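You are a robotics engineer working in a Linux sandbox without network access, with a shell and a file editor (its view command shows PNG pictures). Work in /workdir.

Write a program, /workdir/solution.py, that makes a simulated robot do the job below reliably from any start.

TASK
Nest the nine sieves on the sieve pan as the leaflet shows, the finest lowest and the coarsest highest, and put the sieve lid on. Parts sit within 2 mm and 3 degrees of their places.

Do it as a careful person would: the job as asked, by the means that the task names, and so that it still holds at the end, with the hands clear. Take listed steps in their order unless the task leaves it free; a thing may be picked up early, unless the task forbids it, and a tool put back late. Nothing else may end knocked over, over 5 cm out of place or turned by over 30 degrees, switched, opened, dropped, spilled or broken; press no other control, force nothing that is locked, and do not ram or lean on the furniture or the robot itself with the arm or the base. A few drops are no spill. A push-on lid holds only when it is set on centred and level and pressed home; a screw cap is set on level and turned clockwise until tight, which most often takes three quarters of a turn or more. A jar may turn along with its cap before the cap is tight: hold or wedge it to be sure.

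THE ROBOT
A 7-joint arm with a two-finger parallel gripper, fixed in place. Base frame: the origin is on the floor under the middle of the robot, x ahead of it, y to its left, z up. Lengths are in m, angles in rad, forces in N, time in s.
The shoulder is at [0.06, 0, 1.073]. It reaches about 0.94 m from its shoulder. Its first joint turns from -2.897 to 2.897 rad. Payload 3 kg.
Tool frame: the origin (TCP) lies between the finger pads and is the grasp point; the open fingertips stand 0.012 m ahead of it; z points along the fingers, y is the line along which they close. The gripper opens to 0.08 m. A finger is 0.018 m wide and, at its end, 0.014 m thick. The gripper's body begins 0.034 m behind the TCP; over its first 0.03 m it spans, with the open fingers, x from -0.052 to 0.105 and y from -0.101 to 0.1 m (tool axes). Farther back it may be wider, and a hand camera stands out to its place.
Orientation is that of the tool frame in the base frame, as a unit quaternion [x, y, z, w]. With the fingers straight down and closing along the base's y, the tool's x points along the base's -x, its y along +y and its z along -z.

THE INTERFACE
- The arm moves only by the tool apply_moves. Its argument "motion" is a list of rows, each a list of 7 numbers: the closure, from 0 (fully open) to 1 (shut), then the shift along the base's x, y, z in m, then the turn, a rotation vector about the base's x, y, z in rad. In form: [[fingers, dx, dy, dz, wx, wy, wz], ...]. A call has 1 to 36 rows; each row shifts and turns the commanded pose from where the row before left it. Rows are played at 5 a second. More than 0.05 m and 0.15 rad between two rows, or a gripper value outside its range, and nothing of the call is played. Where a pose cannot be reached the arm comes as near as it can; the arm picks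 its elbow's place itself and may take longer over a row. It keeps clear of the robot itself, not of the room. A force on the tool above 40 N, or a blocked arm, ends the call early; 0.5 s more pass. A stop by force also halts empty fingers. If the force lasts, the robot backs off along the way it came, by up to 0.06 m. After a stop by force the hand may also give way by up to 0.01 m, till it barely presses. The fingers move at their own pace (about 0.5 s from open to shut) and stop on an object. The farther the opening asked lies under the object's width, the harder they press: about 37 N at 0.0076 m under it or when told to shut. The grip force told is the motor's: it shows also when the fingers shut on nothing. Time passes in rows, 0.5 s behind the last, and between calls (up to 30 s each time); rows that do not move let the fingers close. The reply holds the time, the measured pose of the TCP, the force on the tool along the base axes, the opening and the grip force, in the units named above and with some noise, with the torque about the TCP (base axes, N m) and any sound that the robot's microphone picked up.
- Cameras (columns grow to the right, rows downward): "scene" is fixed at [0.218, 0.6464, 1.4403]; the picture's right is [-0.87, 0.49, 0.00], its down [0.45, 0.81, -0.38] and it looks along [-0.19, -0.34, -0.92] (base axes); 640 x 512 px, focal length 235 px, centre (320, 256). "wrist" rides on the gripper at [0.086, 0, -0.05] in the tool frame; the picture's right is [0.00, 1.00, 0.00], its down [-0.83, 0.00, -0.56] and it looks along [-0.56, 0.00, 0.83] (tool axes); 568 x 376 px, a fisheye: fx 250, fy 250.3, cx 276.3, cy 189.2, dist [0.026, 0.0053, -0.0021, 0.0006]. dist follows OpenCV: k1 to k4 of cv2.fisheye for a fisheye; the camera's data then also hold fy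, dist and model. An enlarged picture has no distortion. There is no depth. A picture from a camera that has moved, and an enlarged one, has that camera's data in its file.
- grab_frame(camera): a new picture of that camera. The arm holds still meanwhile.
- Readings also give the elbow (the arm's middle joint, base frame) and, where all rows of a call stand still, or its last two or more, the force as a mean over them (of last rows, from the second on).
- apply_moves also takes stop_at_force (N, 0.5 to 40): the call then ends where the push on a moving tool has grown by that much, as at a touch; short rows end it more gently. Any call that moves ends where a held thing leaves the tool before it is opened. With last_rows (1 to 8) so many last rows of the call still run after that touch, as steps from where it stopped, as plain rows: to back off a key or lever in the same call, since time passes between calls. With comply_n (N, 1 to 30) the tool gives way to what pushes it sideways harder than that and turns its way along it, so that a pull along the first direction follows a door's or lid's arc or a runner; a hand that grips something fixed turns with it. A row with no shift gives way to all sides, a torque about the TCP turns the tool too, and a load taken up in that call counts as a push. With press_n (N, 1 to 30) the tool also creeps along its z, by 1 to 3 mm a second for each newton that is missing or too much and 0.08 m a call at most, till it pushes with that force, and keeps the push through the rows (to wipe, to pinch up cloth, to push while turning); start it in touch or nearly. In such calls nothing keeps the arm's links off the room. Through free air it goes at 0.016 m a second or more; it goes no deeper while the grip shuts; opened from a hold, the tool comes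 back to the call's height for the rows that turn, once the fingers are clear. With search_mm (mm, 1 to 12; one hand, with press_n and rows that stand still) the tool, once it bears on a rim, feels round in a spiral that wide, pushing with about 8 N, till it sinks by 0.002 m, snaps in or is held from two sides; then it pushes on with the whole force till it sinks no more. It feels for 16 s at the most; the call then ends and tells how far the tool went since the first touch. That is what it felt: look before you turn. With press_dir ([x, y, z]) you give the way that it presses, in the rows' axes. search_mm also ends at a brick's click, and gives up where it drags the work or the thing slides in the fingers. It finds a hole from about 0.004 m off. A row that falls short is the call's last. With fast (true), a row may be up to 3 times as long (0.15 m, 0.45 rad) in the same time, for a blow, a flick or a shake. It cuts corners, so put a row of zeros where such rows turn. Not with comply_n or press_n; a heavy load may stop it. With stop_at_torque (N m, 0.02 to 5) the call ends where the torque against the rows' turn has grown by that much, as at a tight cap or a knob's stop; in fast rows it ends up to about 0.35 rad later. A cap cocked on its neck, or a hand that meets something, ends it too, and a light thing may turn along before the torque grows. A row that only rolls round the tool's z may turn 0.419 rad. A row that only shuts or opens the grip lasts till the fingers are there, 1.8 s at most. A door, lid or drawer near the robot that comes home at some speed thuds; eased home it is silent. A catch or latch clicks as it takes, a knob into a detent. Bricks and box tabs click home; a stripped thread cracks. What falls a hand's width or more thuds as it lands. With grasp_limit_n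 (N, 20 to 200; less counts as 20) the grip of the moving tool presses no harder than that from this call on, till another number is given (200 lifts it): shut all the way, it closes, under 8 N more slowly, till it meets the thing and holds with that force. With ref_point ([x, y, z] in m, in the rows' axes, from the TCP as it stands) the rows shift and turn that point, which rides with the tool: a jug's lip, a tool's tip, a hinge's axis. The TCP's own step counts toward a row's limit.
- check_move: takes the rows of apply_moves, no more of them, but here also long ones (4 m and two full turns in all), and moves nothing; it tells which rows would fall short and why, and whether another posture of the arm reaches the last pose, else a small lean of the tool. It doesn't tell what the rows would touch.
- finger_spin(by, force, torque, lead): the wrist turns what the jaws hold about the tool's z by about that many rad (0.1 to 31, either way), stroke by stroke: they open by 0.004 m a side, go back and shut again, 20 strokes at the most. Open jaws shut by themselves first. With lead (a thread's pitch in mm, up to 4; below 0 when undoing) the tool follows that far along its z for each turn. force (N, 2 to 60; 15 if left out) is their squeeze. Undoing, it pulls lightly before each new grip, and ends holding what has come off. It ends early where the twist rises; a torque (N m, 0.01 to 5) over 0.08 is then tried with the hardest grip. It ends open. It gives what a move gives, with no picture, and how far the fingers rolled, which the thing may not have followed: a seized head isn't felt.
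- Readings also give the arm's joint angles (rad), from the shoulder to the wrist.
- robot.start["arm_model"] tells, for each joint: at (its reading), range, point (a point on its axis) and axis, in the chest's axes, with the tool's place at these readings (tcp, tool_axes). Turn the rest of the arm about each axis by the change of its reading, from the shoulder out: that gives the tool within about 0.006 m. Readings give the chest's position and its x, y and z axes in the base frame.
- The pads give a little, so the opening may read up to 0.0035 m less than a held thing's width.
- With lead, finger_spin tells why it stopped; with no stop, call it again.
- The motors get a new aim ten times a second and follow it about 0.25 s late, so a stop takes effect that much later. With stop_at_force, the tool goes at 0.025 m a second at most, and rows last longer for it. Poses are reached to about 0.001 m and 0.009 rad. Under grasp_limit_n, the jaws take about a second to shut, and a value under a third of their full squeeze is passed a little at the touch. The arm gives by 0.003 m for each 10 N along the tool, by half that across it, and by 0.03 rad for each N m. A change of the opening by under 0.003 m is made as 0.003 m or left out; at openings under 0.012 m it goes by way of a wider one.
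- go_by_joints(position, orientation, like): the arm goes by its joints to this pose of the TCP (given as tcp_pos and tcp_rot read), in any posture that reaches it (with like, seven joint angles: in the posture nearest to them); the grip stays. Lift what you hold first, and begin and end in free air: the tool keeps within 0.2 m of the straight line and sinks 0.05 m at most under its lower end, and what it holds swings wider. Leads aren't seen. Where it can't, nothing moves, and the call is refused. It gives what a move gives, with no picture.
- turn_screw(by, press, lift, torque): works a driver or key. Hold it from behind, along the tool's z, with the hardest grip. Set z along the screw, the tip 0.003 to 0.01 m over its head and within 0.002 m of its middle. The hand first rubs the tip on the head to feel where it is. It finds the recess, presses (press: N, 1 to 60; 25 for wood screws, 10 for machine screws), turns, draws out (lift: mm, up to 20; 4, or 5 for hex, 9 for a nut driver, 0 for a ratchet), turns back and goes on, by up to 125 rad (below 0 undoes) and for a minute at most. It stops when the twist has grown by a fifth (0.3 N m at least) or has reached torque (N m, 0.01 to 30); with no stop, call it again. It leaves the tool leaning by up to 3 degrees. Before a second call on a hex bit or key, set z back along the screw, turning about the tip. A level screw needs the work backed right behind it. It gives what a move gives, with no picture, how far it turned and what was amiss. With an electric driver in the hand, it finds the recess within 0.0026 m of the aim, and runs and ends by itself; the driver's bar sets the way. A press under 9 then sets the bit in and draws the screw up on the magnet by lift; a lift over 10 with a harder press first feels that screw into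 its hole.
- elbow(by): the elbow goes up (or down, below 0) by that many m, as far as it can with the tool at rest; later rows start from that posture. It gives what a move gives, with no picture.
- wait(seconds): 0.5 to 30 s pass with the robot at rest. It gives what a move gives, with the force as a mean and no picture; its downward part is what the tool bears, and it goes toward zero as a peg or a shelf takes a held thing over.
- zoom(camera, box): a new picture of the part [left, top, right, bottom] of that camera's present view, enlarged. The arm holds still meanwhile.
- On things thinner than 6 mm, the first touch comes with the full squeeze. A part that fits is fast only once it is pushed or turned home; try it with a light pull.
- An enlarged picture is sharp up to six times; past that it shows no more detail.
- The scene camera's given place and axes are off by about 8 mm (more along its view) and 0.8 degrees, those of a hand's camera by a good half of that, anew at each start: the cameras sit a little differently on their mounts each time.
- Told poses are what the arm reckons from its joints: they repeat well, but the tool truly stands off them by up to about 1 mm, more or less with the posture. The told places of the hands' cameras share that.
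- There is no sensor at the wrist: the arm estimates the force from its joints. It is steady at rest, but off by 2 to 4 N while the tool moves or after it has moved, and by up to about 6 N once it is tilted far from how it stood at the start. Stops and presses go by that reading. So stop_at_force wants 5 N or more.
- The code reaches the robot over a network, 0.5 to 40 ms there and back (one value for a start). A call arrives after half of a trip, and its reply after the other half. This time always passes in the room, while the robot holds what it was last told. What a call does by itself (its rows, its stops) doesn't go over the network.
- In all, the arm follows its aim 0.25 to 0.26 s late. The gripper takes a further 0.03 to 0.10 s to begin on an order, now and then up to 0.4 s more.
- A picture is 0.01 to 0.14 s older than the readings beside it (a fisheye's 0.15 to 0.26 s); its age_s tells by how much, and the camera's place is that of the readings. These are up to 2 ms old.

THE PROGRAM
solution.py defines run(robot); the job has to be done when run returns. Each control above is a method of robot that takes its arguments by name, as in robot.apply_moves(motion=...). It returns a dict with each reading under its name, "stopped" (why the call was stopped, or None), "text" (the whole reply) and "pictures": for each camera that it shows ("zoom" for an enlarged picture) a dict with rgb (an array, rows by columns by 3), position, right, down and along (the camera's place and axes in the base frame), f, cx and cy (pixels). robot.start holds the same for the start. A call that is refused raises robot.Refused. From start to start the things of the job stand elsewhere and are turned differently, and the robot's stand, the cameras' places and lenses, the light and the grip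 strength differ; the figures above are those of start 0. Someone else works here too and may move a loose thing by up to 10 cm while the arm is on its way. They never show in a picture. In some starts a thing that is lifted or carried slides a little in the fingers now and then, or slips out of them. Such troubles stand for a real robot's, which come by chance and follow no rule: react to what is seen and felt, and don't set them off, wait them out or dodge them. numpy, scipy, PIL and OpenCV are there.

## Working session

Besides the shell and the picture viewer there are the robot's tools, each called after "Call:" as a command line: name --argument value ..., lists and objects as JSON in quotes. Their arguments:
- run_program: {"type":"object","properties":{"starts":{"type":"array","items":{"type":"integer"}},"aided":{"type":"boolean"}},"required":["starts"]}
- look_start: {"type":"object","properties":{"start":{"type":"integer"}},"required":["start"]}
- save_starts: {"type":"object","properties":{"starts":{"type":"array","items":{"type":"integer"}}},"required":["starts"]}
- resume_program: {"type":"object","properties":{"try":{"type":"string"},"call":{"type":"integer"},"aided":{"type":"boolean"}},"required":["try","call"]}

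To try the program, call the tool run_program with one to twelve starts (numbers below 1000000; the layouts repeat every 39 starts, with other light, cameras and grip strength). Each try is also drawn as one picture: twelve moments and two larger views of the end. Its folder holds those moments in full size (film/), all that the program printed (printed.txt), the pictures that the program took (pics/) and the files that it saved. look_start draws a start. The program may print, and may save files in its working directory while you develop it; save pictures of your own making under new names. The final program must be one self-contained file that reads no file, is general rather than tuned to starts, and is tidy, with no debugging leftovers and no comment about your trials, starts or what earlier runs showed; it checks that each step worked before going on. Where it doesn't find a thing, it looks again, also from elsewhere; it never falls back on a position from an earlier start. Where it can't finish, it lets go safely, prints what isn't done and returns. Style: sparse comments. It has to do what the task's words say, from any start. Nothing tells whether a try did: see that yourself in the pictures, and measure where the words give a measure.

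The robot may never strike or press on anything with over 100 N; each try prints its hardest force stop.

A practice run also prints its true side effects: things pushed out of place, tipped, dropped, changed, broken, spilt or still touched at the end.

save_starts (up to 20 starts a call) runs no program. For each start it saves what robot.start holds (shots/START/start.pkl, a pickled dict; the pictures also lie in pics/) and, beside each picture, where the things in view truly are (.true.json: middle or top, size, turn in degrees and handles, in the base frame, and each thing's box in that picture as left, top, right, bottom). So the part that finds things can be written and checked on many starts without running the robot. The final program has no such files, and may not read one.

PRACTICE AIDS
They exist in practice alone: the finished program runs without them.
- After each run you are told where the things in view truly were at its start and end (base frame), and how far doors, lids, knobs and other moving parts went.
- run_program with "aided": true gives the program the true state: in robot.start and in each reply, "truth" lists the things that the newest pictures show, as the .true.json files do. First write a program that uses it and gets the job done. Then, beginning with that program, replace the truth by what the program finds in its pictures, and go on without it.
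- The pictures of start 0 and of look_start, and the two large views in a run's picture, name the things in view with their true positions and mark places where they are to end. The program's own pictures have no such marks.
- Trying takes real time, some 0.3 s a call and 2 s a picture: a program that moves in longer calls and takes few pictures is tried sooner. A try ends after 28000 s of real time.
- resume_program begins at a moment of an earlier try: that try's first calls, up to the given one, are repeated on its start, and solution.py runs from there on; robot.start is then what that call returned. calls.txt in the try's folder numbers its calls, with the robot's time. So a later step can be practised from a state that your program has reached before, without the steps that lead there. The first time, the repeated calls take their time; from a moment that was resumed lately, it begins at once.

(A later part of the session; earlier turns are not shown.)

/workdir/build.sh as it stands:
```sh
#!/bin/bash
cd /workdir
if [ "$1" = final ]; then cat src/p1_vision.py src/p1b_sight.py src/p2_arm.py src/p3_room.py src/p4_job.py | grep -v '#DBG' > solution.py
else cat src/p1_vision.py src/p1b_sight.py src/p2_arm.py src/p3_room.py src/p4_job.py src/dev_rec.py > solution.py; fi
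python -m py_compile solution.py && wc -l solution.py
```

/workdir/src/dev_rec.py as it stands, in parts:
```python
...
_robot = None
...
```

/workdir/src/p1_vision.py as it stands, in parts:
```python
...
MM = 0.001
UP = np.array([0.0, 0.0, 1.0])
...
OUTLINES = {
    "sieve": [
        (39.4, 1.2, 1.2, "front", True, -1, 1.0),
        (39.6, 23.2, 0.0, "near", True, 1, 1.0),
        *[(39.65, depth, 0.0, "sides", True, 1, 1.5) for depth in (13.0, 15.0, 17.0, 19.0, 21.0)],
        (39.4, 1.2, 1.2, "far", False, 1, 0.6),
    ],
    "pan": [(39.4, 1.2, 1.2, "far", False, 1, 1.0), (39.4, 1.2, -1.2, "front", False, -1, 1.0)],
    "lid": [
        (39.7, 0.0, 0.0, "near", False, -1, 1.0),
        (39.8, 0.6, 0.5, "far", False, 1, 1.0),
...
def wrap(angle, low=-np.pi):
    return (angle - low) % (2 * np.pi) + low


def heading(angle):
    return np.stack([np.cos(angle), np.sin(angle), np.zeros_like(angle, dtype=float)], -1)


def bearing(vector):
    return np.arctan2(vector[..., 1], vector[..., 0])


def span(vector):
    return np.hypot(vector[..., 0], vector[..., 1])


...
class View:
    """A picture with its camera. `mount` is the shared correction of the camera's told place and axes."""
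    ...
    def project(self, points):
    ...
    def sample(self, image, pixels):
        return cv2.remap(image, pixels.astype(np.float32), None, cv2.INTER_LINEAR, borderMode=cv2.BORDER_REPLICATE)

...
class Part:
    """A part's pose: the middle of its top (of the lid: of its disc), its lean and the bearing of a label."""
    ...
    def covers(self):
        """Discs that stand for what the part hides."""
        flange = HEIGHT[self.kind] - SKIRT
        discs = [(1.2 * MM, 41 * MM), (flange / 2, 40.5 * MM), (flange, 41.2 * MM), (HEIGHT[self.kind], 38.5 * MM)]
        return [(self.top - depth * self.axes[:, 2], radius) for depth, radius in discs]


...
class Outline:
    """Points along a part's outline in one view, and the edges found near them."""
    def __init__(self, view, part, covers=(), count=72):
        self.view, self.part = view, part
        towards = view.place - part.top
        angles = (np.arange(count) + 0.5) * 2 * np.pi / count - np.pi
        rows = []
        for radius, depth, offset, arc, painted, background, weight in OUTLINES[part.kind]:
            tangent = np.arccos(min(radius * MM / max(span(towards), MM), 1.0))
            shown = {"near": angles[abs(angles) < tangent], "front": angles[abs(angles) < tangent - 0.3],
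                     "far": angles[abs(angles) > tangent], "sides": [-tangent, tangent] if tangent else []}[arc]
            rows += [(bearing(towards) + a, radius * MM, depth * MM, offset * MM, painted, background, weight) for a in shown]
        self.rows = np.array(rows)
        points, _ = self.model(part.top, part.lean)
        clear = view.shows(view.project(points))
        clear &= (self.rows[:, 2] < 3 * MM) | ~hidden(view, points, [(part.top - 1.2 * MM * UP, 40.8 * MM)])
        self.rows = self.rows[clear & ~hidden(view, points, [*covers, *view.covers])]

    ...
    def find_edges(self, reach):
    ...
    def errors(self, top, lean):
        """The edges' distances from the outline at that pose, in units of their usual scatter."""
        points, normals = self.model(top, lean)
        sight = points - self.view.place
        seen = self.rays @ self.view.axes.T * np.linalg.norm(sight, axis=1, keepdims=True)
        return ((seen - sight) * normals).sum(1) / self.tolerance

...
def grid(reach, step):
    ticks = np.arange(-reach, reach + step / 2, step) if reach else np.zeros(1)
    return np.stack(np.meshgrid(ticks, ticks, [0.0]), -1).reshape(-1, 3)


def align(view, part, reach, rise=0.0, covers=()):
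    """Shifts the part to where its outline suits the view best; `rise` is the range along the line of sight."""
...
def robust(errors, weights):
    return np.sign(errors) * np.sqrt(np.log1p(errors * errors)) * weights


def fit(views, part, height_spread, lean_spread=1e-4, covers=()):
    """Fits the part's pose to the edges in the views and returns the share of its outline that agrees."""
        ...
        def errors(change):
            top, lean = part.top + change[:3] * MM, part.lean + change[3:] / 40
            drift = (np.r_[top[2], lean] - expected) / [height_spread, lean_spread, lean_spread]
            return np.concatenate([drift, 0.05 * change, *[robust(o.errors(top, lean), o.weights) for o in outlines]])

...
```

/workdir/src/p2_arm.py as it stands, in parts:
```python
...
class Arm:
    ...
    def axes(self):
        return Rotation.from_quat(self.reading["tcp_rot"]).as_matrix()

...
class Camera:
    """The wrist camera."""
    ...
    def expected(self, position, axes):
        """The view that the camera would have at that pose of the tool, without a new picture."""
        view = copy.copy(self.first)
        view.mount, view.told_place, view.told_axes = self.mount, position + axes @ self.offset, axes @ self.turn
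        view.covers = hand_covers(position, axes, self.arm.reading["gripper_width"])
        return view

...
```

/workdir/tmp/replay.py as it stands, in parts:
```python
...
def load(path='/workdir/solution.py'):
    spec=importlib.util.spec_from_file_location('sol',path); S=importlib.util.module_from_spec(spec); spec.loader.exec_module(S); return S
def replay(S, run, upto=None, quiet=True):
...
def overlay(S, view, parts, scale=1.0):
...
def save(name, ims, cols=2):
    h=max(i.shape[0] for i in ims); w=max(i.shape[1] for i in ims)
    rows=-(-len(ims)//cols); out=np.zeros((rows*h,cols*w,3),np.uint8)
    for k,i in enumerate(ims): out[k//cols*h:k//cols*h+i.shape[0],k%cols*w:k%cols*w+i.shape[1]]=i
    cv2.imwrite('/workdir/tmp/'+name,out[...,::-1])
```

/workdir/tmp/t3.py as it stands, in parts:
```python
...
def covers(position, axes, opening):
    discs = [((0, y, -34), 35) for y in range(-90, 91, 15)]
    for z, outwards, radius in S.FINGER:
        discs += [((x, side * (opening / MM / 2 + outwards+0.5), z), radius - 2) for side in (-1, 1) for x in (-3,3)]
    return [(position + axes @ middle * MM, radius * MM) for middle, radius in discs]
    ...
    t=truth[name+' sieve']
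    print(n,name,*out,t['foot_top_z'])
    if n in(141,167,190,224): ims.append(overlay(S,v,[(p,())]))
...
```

View /workdir/runs/015_start15/film.png

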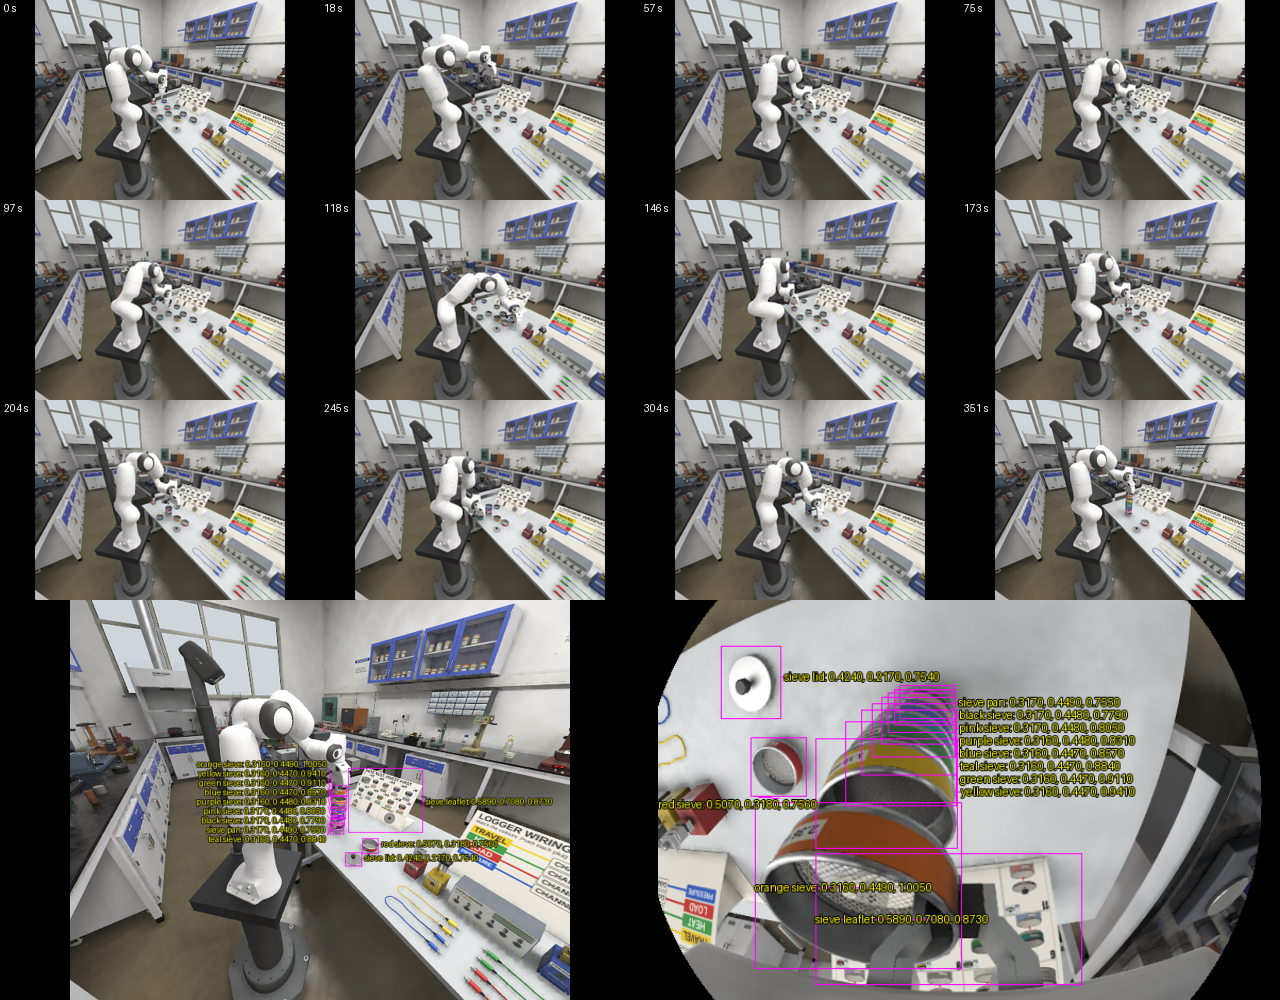

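View /workdir/start0/pics/000_scene.png

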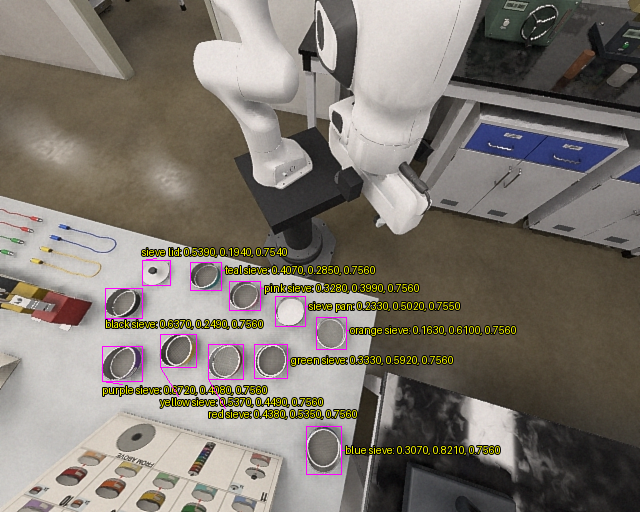

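```bash
cd /workdir/tmp && cat > t7.py <<'E'
from replay import *
import pickle,copy
S=load(); MM=S.MM
got=[]
take=S.Camera.take
def tk(self,points=None):
    v=take(self,points); r=self.arm.reading
    got.append(dict(n=S._robot.count,pic=v.picture,place=v.told_place,mount=self.mount.copy(),covers=v.covers,pos=self.arm.position,axes=self.arm.axes,width=r['gripper_width'],truth=dict(S._robot.truth)))
    return v
S.Camera.take=tk
job,past=replay(S,sys.argv[1])
pickle.dump([g for g in got if g['pos'][2]<1.15],open('tmp/near_%s.pkl'%sys.argv[1],'wb'))
print([(g['n'],round(g['pos'][2],3),g['width']) for g in got if g['pos'][2]<0.78])
E
python t7.py 015_start15
cat > t8.py <<'E'
from replay import *
import pickle,copy
S=load(); MM=S.MM
G=pickle.load(open('near_015_start15.pkl','rb'))
def view(g):
    v=S.View(g['pic'],g['mount']); v.told_place=g['place']; v.covers=g['covers']; return v
def nearest(g):
    t=min((t for t in g['truth'].values() if 'foot_top_z' in t and t['name'].endswith(' sieve')),key=lambda t:np.linalg.norm(np.array(t['centre'])+[0,0,.01]-g['pos']))
    return t
ims=[]
import matplotlib; matplotlib.use('Agg'); import matplotlib.pyplot as plt
fig,ax=plt.subplots(4,1,figsize=(12,12))
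for g in G:
    if g['pos'][2]>0.78: continue
    t=nearest(g); v=view(g)
    p=S.Part(t['name'].split()[0],[*t['centre'][:2],0.773]); S.align(v,p,4*MM,3*MM); s=S.fit([v],p,3*MM,0.05)
    print(g['n'],p.name,g['width'],'s %.2f'%s,(p.top-g['pos'])@g['axes']/MM,p.axes[:,2]@g['axes'][:,:2]*57.3,(p.top-[*t['centre'][:2],0.773])/MM,t['foot_top_z'])
    if g['width']>.02:
        p.lean[:]=0; S.fit([v],p,3*MM)
        o=S.Outline(v,p); o.find_edges(1*MM); e=o.errors(p.top,p.lean)*o.tolerance/MM
        side=np.sign((p.top-g['pos'])@g['axes'][:,1])
        a=np.degrees(S.wrap(o.rows[:,0]-S.bearing(v.place-p.top)))*side
        for k,m in enumerate([(o.rows[:,2]<2*MM)&(o.rows[:,4]>0),np.isclose(o.rows[:,2],23.2*MM),(o.rows[:,2]>10*MM)&(o.rows[:,2]<22*MM),(o.rows[:,4]==0)]):
            m=m&(o.weights>0); ax[k].plot(a[m] if k!=2 else a[m]+o.rows[m,2]*2000,e[m],'.',label=p.name); ax[k].set_ylim(-1.2,1.2); ax[k].grid(True)
        ims.append(overlay(S,v,[(p,())]))
ax[0].legend(); plt.savefig('b.png',dpi=80); save('a.png',ims[:4])
E
python t8.py
```

```text
trouble the stack is not where it was
[(101, np.float64(0.765), 0.0241), (104, np.float64(0.766), 0.0031), (127, np.float64(0.764), 0.0239), (130, np.float64(0.765), 0.0026), (162, np.float64(0.764), 0.0239), (165, np.float64(0.764), 0.0025), (196, np.float64(0.766), 0.0241), (199, np.float64(0.766), 0.0029), (229, np.float64(0.766), 0.0237), (232, np.float64(0.766), 0.0027), (259, np.float64(0.766), 0.0243), (262, np.float64(0.766), 0.0032), (296, np.float64(0.766), 0.0239), (299, np.float64(0.766), 0.0032), (324, np.float64(0.765), 0.0243), (327, np.float64(0.766), 0.003), (355, np.float64(0.765), 0.0241), (358, np.float64(0.765), 0.0026)]Traceback (most recent call last):
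  File "/workdir/tmp/t8.py", line 11, in <module>
    import matplotlib; matplotlib.use('Agg'); import matplotlib.pyplot as plt
    ^^^^^^^^^^^^^^^^^
ModuleNotFoundError: No module named 'matplotlib'
```

```bash
cd /workdir/tmp && cat > plot.py <<'E'
import numpy as np, cv2
COL=[(0,0,0),(200,0,0),(0,150,0),(0,0,220),(200,120,0),(150,0,180),(0,160,160),(120,120,120),(240,100,160)]
class Plot:
    def __init__(s,rows,xr,yr,w=1000,h=220): s.im=np.full((rows*h,w,3),255,'u1'); s.xr,s.yr,s.w,s.h=xr,yr,w,h; s.rows=rows; s.grid()
    def px(s,k,x,y): return int((x-s.xr[0])/(s.xr[1]-s.xr[0])*s.w), int(k*s.h+(s.yr[1]-np.clip(y,*s.yr))/(s.yr[1]-s.yr[0])*s.h)
    def grid(s):
        for k in range(s.rows):
            for y in np.linspace(*s.yr,5): cv2.line(s.im,s.px(k,s.xr[0],y),s.px(k,s.xr[1],y),(0,0,0) if y in s.yr else (190,190,190),1); cv2.putText(s.im,'%.2g'%y,s.px(k,s.xr[0],y),0,.4,(0,0,0))
            for x in np.linspace(*s.xr,9): cv2.line(s.im,s.px(k,x,s.yr[0]),s.px(k,x,s.yr[1]),(220,220,220),1); cv2.putText(s.im,'%.3g'%x,s.px(k,x,s.yr[0]*.9),0,.4,(0,0,0))
    def dots(s,k,xs,ys,c):
        for x,y in zip(xs,ys): cv2.circle(s.im,s.px(k,x,y),2,COL[c%len(COL)],-1)
    def save(s,n): cv2.imwrite('/workdir/tmp/'+n,s.im[...,::-1])
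E
cat > t8.py <<'E'
from replay import *
from plot import Plot
import pickle,copy
S=load(); MM=S.MM
G=pickle.load(open('near_015_start15.pkl','rb'))
def view(g):
    v=S.View(g['pic'],g['mount']); v.told_place=g['place']; v.covers=g['covers']; return v
def nearest(g):
    t=min((t for t in g['truth'].values() if 'foot_top_z' in t and t['name'].endswith(' sieve')),key=lambda t:np.linalg.norm(np.array(t['centre'])+[0,0,.01]-g['pos']))
    return t
ims=[]; P=Plot(4,(-180,180),(-1,1)); c=0
for g in G:
    if g['pos'][2]>0.78: continue
    t=nearest(g); v=view(g)
    p=S.Part(t['name'].split()[0],[*t['centre'][:2],0.773]); S.align(v,p,4*MM,3*MM); s=S.fit([v],p,3*MM,0.05)
    print(g['n'],p.name,g['width'],'s %.2f'%s,(p.top-g['pos'])@g['axes']/MM,np.degrees(np.array([p.lean[1],-p.lean[0],0])@g['axes'][:,:2]),(p.top-[*t['centre'][:2],0.773])/MM,t['foot_top_z'])
    if g['width']>.02:
        p.lean[:]=0; S.fit([v],p,3*MM)
        o=S.Outline(v,p); o.find_edges(1*MM); e=o.errors(p.top,p.lean)*o.tolerance/MM
        side=np.sign((p.top-g['pos'])@g['axes'][:,1])
        a=np.degrees(S.wrap(o.rows[:,0]-S.bearing(v.place-p.top)))*side
        for k,m in enumerate([(o.rows[:,2]<2*MM)&(o.rows[:,4]>0),np.isclose(o.rows[:,2],23.2*MM),(o.rows[:,2]>10*MM)&(o.rows[:,2]<22*MM),(o.rows[:,4]==0)]):
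            m=m&(o.weights>0); P.dots(k,a[m] if k!=2 else a[m]+o.rows[m,2]*2000-34,e[m],c)
        c+=1
        ims.append(overlay(S,v,[(p,())]))
P.save('b.png'); save('a.png',ims[:4])
E
python t8.py
```

```text
101 red 0.0241 s 0.81 [-0.16 38.83 -6.3 ] [ 0.35 -0.21] [ 1.97  1.1  -1.15] [0.74, 0.773]
104 red 0.0031 s 0.87 [-3.44 40.27 -4.87] [ 0.52 -1.05] [ 3.42  1.63 -2.2 ] [0.74, 0.773]
127 black 0.0239 s 0.75 [-0.56 39.31 -7.6 ] [-0.67  0.07] [ 1.69  1.17 -0.82] [0.74, 0.773]
130 black 0.0026 s 0.75 [-2.07 39.12 -7.31] [-0.72  0.16] [ 2.3   1.24 -0.84] [0.74, 0.773]
162 pink 0.0239 s 0.84 [ -0.03 -39.35  -7.28] [0.38 0.17] [-0.24  1.92 -1.16] [0.74, 0.773]
165 pink 0.0025 s 0.82 [ -2.93 -39.38  -6.13] [0.35 0.85] [ 1.38  2.79 -2.15] [0.74, 0.773]
196 purple 0.0241 s 0.78 [ 0.12 38.79 -6.24] [ 0.47 -0.26] [ 1.3   1.73 -1.  ] [0.74, 0.773]
199 purple 0.0029 s 0.75 [-1.73 39.66 -5.21] [ 0.32 -0.37] [ 0.62  2.47 -1.52] [0.74, 0.774]
229 blue 0.0237 s 0.78 [-0.01 39.27 -6.84] [ 0.35 -0.25] [ 1.57 -0.24 -0.74] [0.74, 0.773]
232 blue 0.0027 s 0.80 [-2.46 39.96 -5.16] [ 0.22 -0.59] [ 2.83  1.19 -1.69] [0.74, 0.774]
259 teal 0.0243 s 0.83 [ -0.17 -39.7   -6.17] [0.54 0.27] [-0.06  2.08 -1.19] [0.74, 0.773]
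262 teal 0.0032 s 0.78 [ -2.88 -39.77  -4.8 ] [0.52 1.01] [ 1.75  3.66 -2.32] [0.74, 0.773]
296 green 0.0239 s 0.70 [ -0.27 -40.39  -6.3 ] [0.74 0.57] [-0.11  2.49 -1.  ] [0.74, 0.773]
299 green 0.0032 s 0.71 [ -4.11 -40.2   -4.17] [0.5  1.15] [ 1.66  3.53 -2.65] [0.74, 0.773]
324 yellow 0.0243 s 0.82 [-0.03 39.22 -6.47] [ 0.43 -0.22] [ 1.39  1.16 -1.13] [0.74, 0.773]
327 yellow 0.003 s 0.92 [-2.17 40.23 -4.97] [ 0.34 -0.85] [ 3.14  1.59 -2.07] [0.74, 0.774]
355 orange 0.0241 s 0.80 [ -0.94 -39.41  -7.07] [1.01 0.17] [-2.63  1.56 -1.13] [0.74, 0.773]
358 orange 0.0026 s 0.73 [ -2.15 -38.86  -6.53] [0.56 0.33] [-1.77  1.57 -1.4 ] [0.74, 0.773]
```

View /workdir/tmp/b.png

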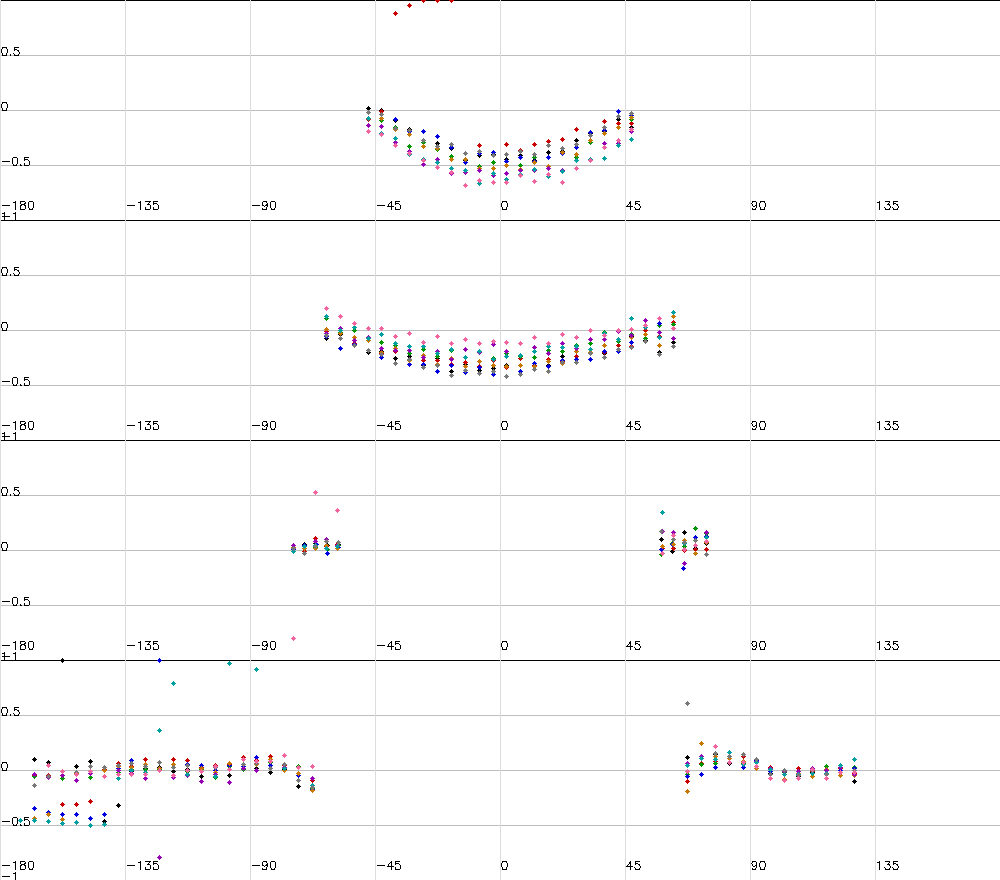

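```bash
cd /workdir/tmp && cat > t9.py <<'E'
from replay import *
import pickle,copy
S=load(); MM=S.MM
G={g['n']:g for g in pickle.load(open('near_015_start15.pkl','rb'))}
exec(open('t8.py').read().split("G=pickle.load(open('near_015_start15.pkl','rb'))")[1].split('ims=[]')[0])
ims=[]
for n in (229,324,162):
    g=G[n]; t=nearest(g); v=view(g)
    p=S.Part(t['name'].split()[0],[*t['centre'][:2],0.773]); S.align(v,p,4*MM,3*MM); s=S.fit([v],p,3*MM)
    depths=np.arange(-3,34,0.1)
    ang=S.bearing(v.place-p.top)+np.radians(np.arange(-66,66,0.15))
    pts=p.top+39.6*MM*S.heading(ang)-depths[:,None,None]*MM*S.UP
    im=v.sample(v.rgb,v.project(pts)).astype('u1')
    for d in range(0,34,2):
        y=int((d+3)*10); im[y,:20]=(255,0,0); im[y,430:445]=(255,0,0); cv2.putText(im,str(d),(22,y+4),0,.4,(255,0,0))
    ims.append(im)
save('a.png',ims,1)
E
python t9.py
```

```text
(no output)
```

View /workdir/tmp/a.png

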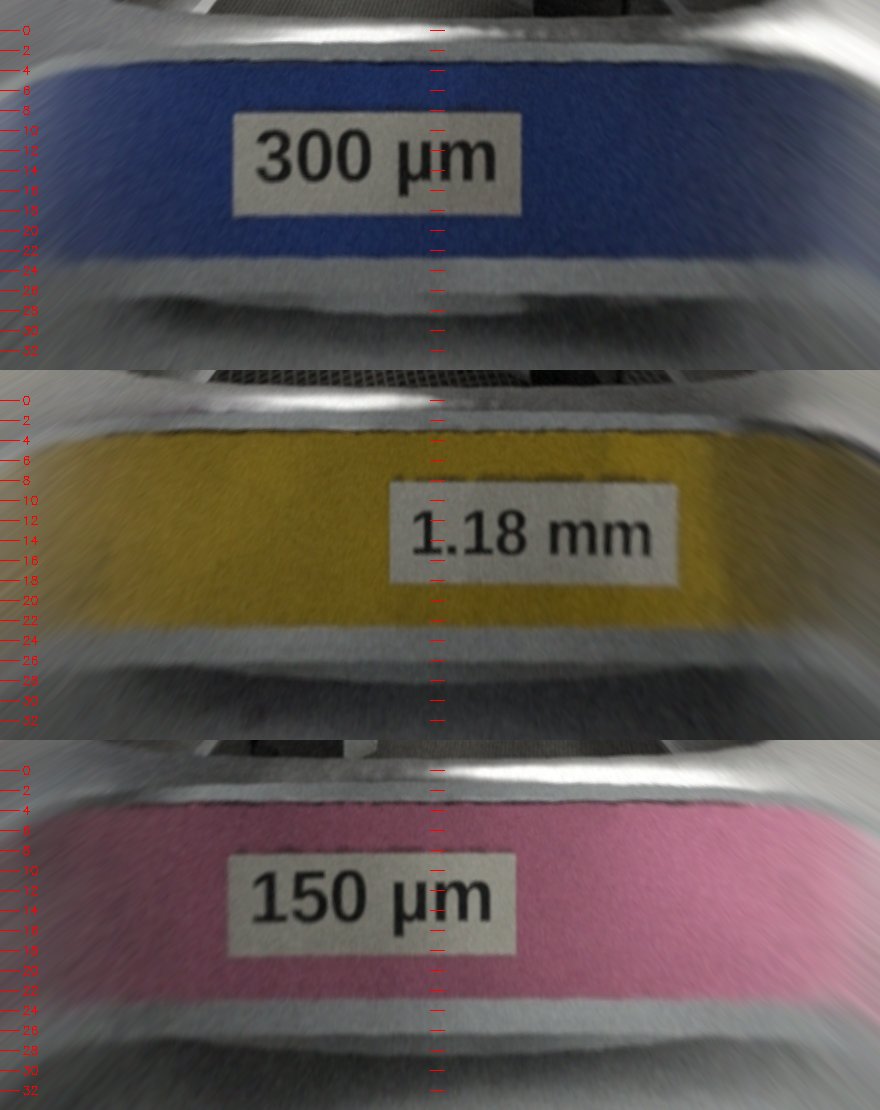

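```bash
cd /workdir && python - <<'E'
p='src/p1_vision.py'; s=open(p).read()
s=s.replace('''        (39.4, 1.2, 1.2, "front", True, -1, 1.0),
        (39.6, 23.2, 0.0, "near", True, 1, 1.0),
''','''        (39.6, 3.0, 0.0, "facing", True, -1, 1.0),
        (39.4, 1.2, 1.2, "flanks", True, -1, 1.0),
        (39.6, 23.0, 0.0, "near", True, 1, 1.0),
''')
s=s.replace('''            tangent = np.arccos(min(radius * MM / max(span(towards), MM), 1.0))
            shown = {"near": angles[abs(angles) < tangent], "front": angles[abs(angles) < tangent - 0.3],
                     "far": angles[abs(angles) > tangent], "sides": [-tangent, tangent] if tangent else []}[arc]
''','''            # The rim's bead hides the top of the paint, except where the wall faces the camera.
            tangent, bare = np.arccos(np.minimum((radius * MM + np.array([0, 0.7]) * towards[2]) / max(span(towards), MM), 1))
            low, high = {"near": (0, tangent), "front": (0, tangent - 0.3), "facing": (0, bare), "flanks": (bare, tangent - 0.3),
                         "far": (tangent, np.pi), "sides": (0, 0)}[arc]
            shown = [-tangent, tangent] if arc == "sides" and tangent else angles[(abs(angles) > low) & (abs(angles) < high)]
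''')
open(p,'w').write(s)
E
./build.sh; cd tmp; cat > t10.py <<'E'
from replay import *
from plot import Plot
import pickle,copy
from scipy.optimize import least_squares
S=load(); MM=S.MM
G=pickle.load(open('near_015_start15.pkl','rb'))
exec(open('t8.py').read().split("G=pickle.load(open('near_015_start15.pkl','rb'))")[1].split('ims=[]')[0])
mount=G[0]['mount'].copy(); m0=mount.copy()
groups=[]
for i,g in enumerate(G):
    if g['pos'][2]<0.78 and g['width']>.02:
        t=nearest(g); vs=[view(G[i-1]),view(g)]
        for v in vs: v.mount=mount
        p=S.Part(t['name'].split()[0],[*t['centre'][:2],0.773]); S.align(vs[1],p,4*MM,3*MM); S.fit(vs,p,3*MM)
        groups.append((p,vs))
R=S.OUTLINES['sieve']; base=np.array([r[:3] for r in R])
def ringid(o):
    return np.array([next(k for k,r in enumerate(S.OUTLINES['sieve']) if np.allclose(np.array(r[:3])*MM,row[1:4]) and r[4]==(row[4]>0)) for row in o.rows])
def table(x):
    T=base.copy()
    T[[0,2],0]+=x[0]; T[0,1]+=x[1]; T[2,1]+=x[2]; T[3:8,0]+=x[3]; T[[1,8],0]+=x[4]; T[1,2]+=x[5]; T[8,2]+=x[6]
    return T
X=np.zeros(7)
for it in range(3):
    T=table(X); S.OUTLINES['sieve']=[(*t,*r[3:]) for t,r in zip(T,R)]
    os_=[]
    for k,(p,vs) in enumerate(groups):
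        for j,v in enumerate(vs):
            q=copy.deepcopy(p); S.fit([v],q,1*MM); o=S.Outline(v,q); o.find_edges(.6*MM); os_.append((k,j,o,ringid(o)))
    def err(x):
        T=table(x[:7]); mount[3:]=m0[3:]+x[7:10]*MM; out=[x[:7]*0.5,x[7:10]/3]
        for k,j,o,ids in os_:
            o.rows[:,1:4]=T[ids]*MM
            d=x[10+8*k:18+8*k]
            out.append(S.robust(o.errors(groups[k][0].top+(d[:3]+j*d[3:6])*MM,d[6:8]*MM*j),o.weights))
            if j: out+= [d[3:6]/0.1,d[6:8]/0.5]
        return np.concatenate(out)
    x=least_squares(err,np.r_[X,np.zeros(3+8*len(groups))]).x; X=x[:7]; err(x)
    print(x[:7],x[7:10],'slips',x[10:].reshape(-1,8)[:,3:].mean(0),x[10:].reshape(-1,8)[:,3:].std(0))
print(table(X))
P=Plot(5,(-180,180),(-.6,.6),h=180)
for k,j,o,ids in os_:
    d=x[10+8*k:18+8*k]; e=o.errors(groups[k][0].top+(d[:3]+j*d[3:6])*MM,d[6:8]*MM*j)*o.tolerance/MM
    a=np.degrees(S.wrap(o.rows[:,0]-S.bearing(o.view.place-o.part.top)))
    for r,m in enumerate([ids==0,ids==1,ids==2,(ids>2)&(ids<8),ids==8]): P.dots(r,a[m]+(r==3)*(ids[m]-5)*4,e[m],j*3+(groups[k][0].name=='black'))
P.save('b.png')
E
python t10.py
```

```text
1255 solution.py
[ 0.19  0.2  -0.31  0.19 -0.09  0.31  0.27] [-3.9  -0.02 -0.03] slips [ 0.02  0.04 -0.    0.02  0.01] [0.14 0.07 0.1  0.07 0.09]
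[ 0.2   0.2  -0.31  0.2  -0.1   0.32  0.28] [-4.   0.  -0.1] slips [ 0.02  0.04 -0.    0.02  0.01] [0.14 0.07 0.1  0.07 0.08]
[ 0.2   0.2  -0.31  0.2  -0.1   0.33  0.28] [-4.    0.01 -0.11] slips [ 0.02  0.04 -0.    0.02  0.01] [0.14 0.07 0.1  0.07 0.08]
[[39.8   3.2   0.  ]
 [39.3   1.2   1.53]
 [39.8  22.69  0.  ]
 [39.85 13.    0.  ]
 [39.85 15.    0.  ]
 [39.85 17.    0.  ]
 [39.85 19.    0.  ]
 [39.85 21.    0.  ]
 [39.3   1.2   1.48]]
```

View /workdir/tmp/b.png

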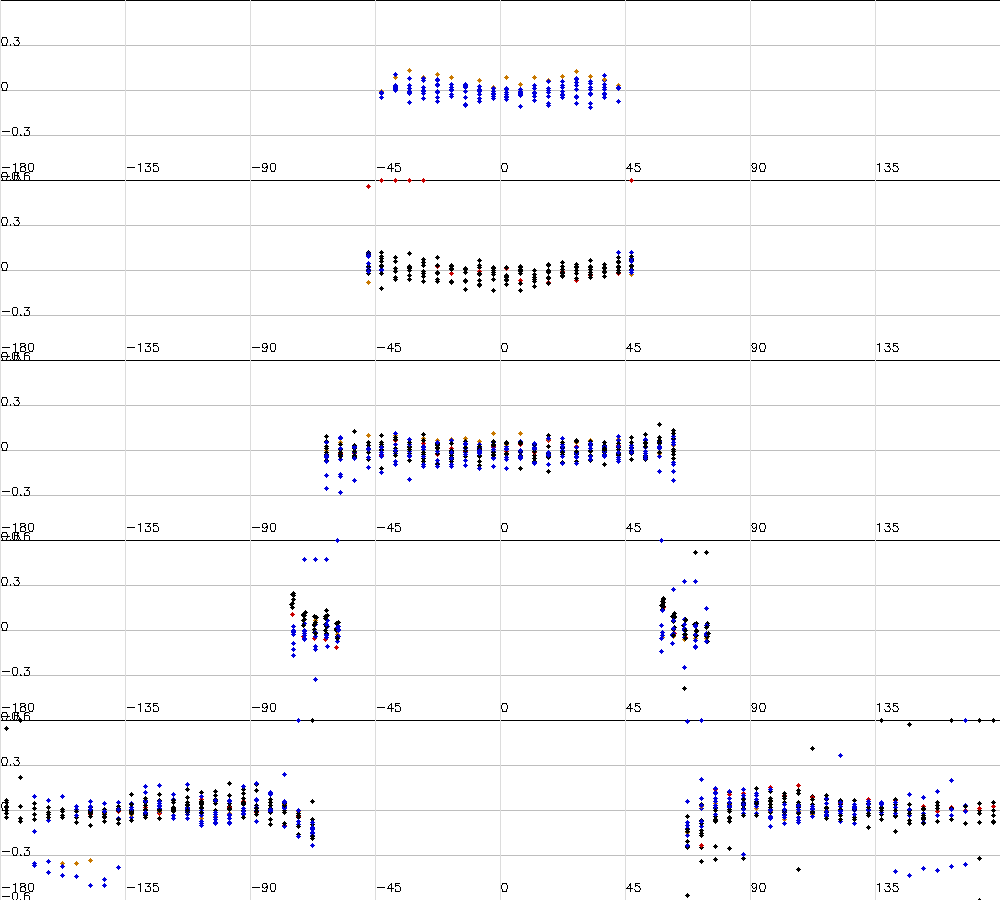

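```bash
cd /workdir && python - <<'E'
p='src/p1_vision.py'; s=open(p).read()
a=s.index('    "sieve": ['); b=s.index('    "lid": [')
s=s[:a]+'''    "sieve": [
        (39.8, 3.5, 0.0, "facing", True, -1, 1.0),
        (39.3, 1.5, 1.5, "flanks", True, -1, 1.0),
        (39.8, 23.0, 0.0, "near", True, 1, 1.0),
        *[(39.85, depth, 0.0, "sides", True, 1, 1.5) for depth in (13.0, 15.0, 17.0, 19.0, 21.0)],
        (39.3, 1.5, 1.5, "far", False, 1, 0.6),
    ],
    "pan": [(39.3, 1.5, 1.5, "far", False, 1, 1.0), (39.3, 1.5, -1.5, "front", False, -1, 1.0)],
'''+s[b:]
s=s.replace("np.array([0, 0.7]) * towards[2]","np.array([0, 0.64]) * towards[2]")
s=s.replace("[(part.top - 1.2 * MM * UP, 40.8 * MM)]","[(part.top - 1.5 * MM * UP, 41.1 * MM)]").replace("self.rows[:, 2] < 3 * MM","self.rows[:, 2] < 4 * MM")
s=s.replace("discs = [(1.2 * MM, 41 * MM)","discs = [(1.5 * MM, 41.2 * MM)")
open(p,'w').write(s)
E
./build.sh; cd tmp; cat > t11.py <<'E'
from replay import *
import pickle,copy
S=load(); MM=S.MM
G=pickle.load(open('near_015_start15.pkl','rb'))
exec(open('t8.py').read().split("G=pickle.load(open('near_015_start15.pkl','rb'))")[1].split('ims=[]')[0])
print([(g['n'],int(g['pos'][2]*1000)) for g in G if g['n']<190])
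G={g['n']:g for g in G}
ims=[]
for n in map(int,sys.argv[1:]):
    ims.append(G[n]['pic']['rgb'])
if ims: save('a.png',ims,3)
E
python t11.py
```

```text
1255 solution.py
[(82, 839), (85, 839), (88, 837), (91, 839), (94, 838), (97, 815), (101, 765), (104, 765), (108, 815), (112, 818), (120, 816), (123, 815), (127, 764), (130, 764), (134, 815), (137, 823), (140, 799), (143, 799), (146, 800), (152, 838), (155, 842), (158, 815), (162, 764), (165, 764), (169, 815), (173, 851), (176, 828), (179, 827), (182, 827), (188, 863)]
```

```bash
cd /workdir/tmp && python t11.py 82 91 94 137 146 152
```

```text
[(82, 839), (85, 839), (88, 837), (91, 839), (94, 838), (97, 815), (101, 765), (104, 765), (108, 815), (112, 818), (120, 816), (123, 815), (127, 764), (130, 764), (134, 815), (137, 823), (140, 799), (143, 799), (146, 800), (152, 838), (155, 842), (158, 815), (162, 764), (165, 764), (169, 815), (173, 851), (176, 828), (179, 827), (182, 827), (188, 863)]
```

View /workdir/tmp/a.png

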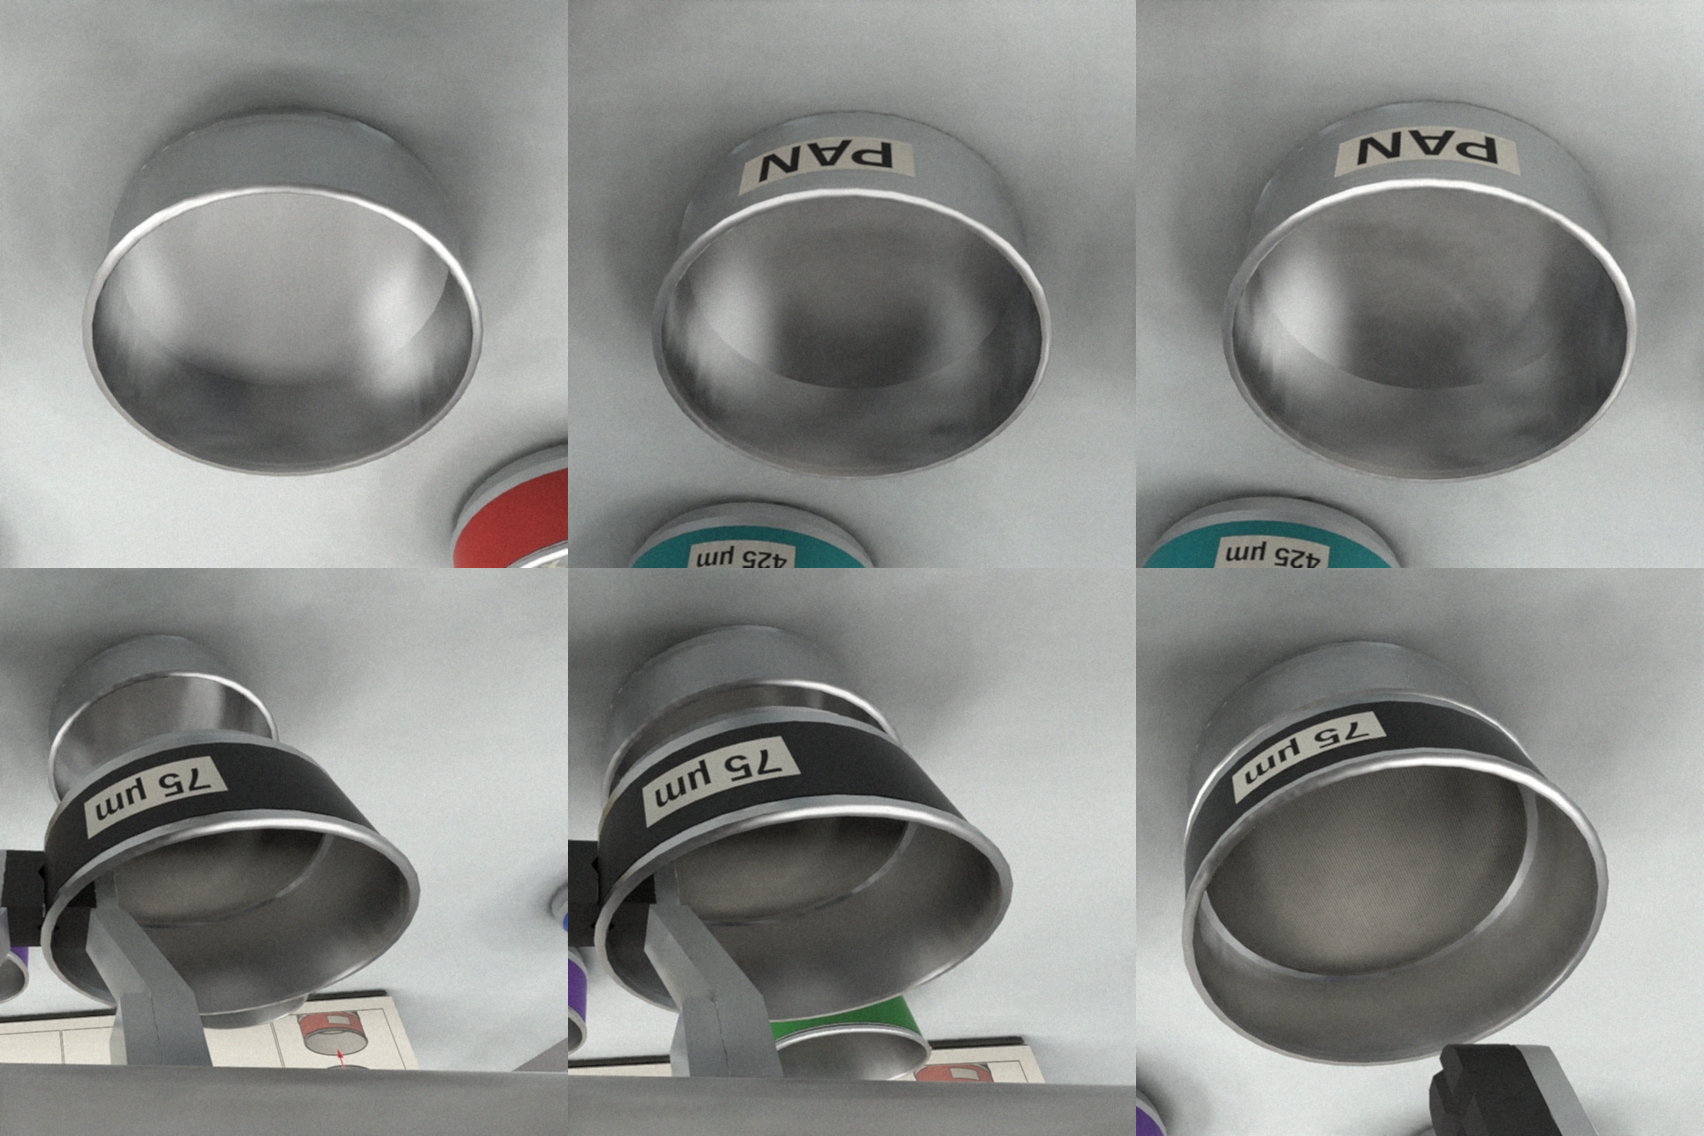

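```bash
cd /workdir/tmp && cat > near.py <<'E'
from replay import *
import pickle,copy
from scipy.optimize import least_squares
S=load(); MM=S.MM
def getG(run): return pickle.load(open('/workdir/tmp/near_%s.pkl'%run,'rb'))
def view(g,mount=None):
    v=S.View(g['pic'],g['mount'] if mount is None else mount); v.told_place=g['place']; v.covers=g['covers']; return v
def nearest(g,suffix=' sieve'):
    return min((t for t in g['truth'].values() if 'foot_top_z' in t and t['name'].endswith(suffix)),key=lambda t:np.linalg.norm(np.array(t['centre'])+[0,0,.01]-g['pos']))
def true_mount(G):
    mount=G[-1]['mount'].copy(); rows=[]
    for i,g in enumerate(G):
        if g['pos'][2]<0.78 and g['width']>.02 and nearest(g)['centre'][2]<.757 and np.linalg.norm(nearest(g)['centre']-g['pos'])<.06:
            t=nearest(g)
            for h in (G[i-1],g):
                v=view(h,mount); p=S.Part(t['name'].split()[0],[*t['centre'][:2],0.773]); S.align(v,p,6*MM,4*MM); s=S.fit([v],p,3*MM,.05)
                rows.append((v,(p.top-v.place)@v.axes,p.axes[:,2]@v.axes,np.array([*t['centre'][:2],.773])))
    def err(x):
        mount[:]=x[:6]*MM
        return np.concatenate([np.r_[(v.place+v.axes@r-t)/MM/.5,(v.axes@n)[:2]/.002] for v,r,n,t in rows])
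    x=least_squares(err,mount/MM,loss='soft_l1').x; e=err(x).reshape(-1,5)*[.5,.5,.5,.115,.115]
    print('true mount',x,'used',G[-1]['mount']/MM,'rms',e.std(0))
    return mount
E
cat > t12.py <<'E'
from near import *
G=getG('015_start15'); mount=true_mount(G); ims=[]
T=np.array([.317,.449,.770])
for outl in (S.OUTLINES['pan'],[(39.3, 1.5, 1.5, "far", False, 1, 1.0), (39.3, 1.5, -1.5, "near", False, -1, 1.0)]):
  S.OUTLINES['pan']=outl; ims=[]
  for g in G:
    if g['n'] in(82,85,88,91,94,137,140,143,146):
        v=view(g,mount); cov=[]
        if g['n']>100:
            t=g['truth']['black sieve']; h=S.Part('black',[*t['centre'][:2],t['centre'][2]+.0165]); S.align(v,h,4*MM,3*MM); S.fit([v],h,3*MM,.05); cov=h.covers()
        out=[]
        for hs in (3,.3):
            p=S.Part('pan',T+[.001,.001,0]); S.align(v,p,5*MM,0,cov); s=S.fit([v],p,hs*MM,covers=cov); out+=['s %.2f'%s,(p.top-T)/MM]
        print(g['n'],*out); ims.append(overlay(S,v,[(p,cov)]))
save('a.png',ims,3)
E
python t12.py
```

```text
true mount [  0.83  -2.86  -6.91  -1.72 -12.98  -4.52] used [  0.85  -1.14  -4.96   1.73 -10.33  -8.25] rms [0.31 0.4  0.11 0.05 0.05]
82 s 0.91 [-0.29 -0.03  0.31] s 0.92 [-0.28 -0.02  0.3 ]
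85 s 0.64 [ 2.93 -0.24  1.97] s 0.97 [ 0.4   0.83 -0.05]
88 s 0.74 [-1.58  1.15  0.58] s 0.77 [-1.44  1.    0.4 ]
91 s 0.76 [0.52 2.33 1.13] s 0.74 [0.38 2.01 0.81]
94 s 0.74 [0.43 2.21 1.06] s 0.73 [0.35 1.99 0.83]
137 s 0.68 [ 0.48 -2.9   2.63] s 0.52 [ 0.71 -1.89  0.04]
140 s 0.62 [-0.09  0.99 -0.67] s 0.76 [-0.25  0.63 -0.04]
143 s 0.55 [-0.28  0.42 -0.21] s 0.64 [-0.33  0.32 -0.  ]
146 s 0.50 [ 0.51  1.7  -2.57] s 0.83 [ 0.31 -0.86 -0.04]
82 s 0.90 [-0.31 -0.04  0.33] s 0.93 [-0.29 -0.    0.29]
85 s 0.94 [0.48 0.81 0.01] s 0.94 [0.48 0.81 0.01]
88 s 0.78 [-1.47  1.08  0.48] s 0.81 [-1.36  0.98  0.34]
91 s 0.74 [0.45 2.25 1.06] s 0.71 [0.06 1.47 0.45]
94 s 0.69 [0.4  2.16 1.02] s 0.71 [0.29 1.79 0.71]
137 s 0.59 [ 0.42 -2.66  2.03] s 0.54 [ 0.61 -2.02  0.02]
140 s 0.75 [-0.49  0.21  0.75] s 0.71 [-0.33  0.63  0.03]
143 s 0.62 [-0.42  0.14  0.35] s 0.67 [-0.34  0.32  0.01]
146 s 0.64 [-0.52  0.05  0.63] s 0.68 [-0.38  0.34  0.08]
```

```bash
cd /workdir/tmp && cat > t13.py <<'E'
from near import *
G=getG('015_start15'); mount=true_mount(G); ims=[]
T=np.array([.3171,.4492,.770])
def polar(v,top,R=39.3,span=5):
    a=S.bearing(v.place-top)+np.radians(np.arange(-180,180,.3))
    pts=top+S.heading(a)*R*MM-1.5*MM*S.UP
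    n=np.cross(S.heading(a+np.pi/2),v.place-pts); n/=np.linalg.norm(n,axis=1,keepdims=True)
    off=np.arange(span,-span,-.08)
    im=v.sample(v.rgb,v.project(pts+n*off[:,None,None]*MM)).astype('u1')
    for o in(-1.5,1.5): im[int((span-o)/.08),::12]=(255,0,0)
    return im
for g in G:
    if g['n'] in(82,85,88,91,94,137,143): ims.append(polar(view(g,mount),T))
save('a.png',ims,1)
E
python t13.py
```

```text
true mount [  0.83  -2.86  -6.91  -1.72 -12.98  -4.52] used [  0.85  -1.14  -4.96   1.73 -10.33  -8.25] rms [0.31 0.4  0.11 0.05 0.05]
```

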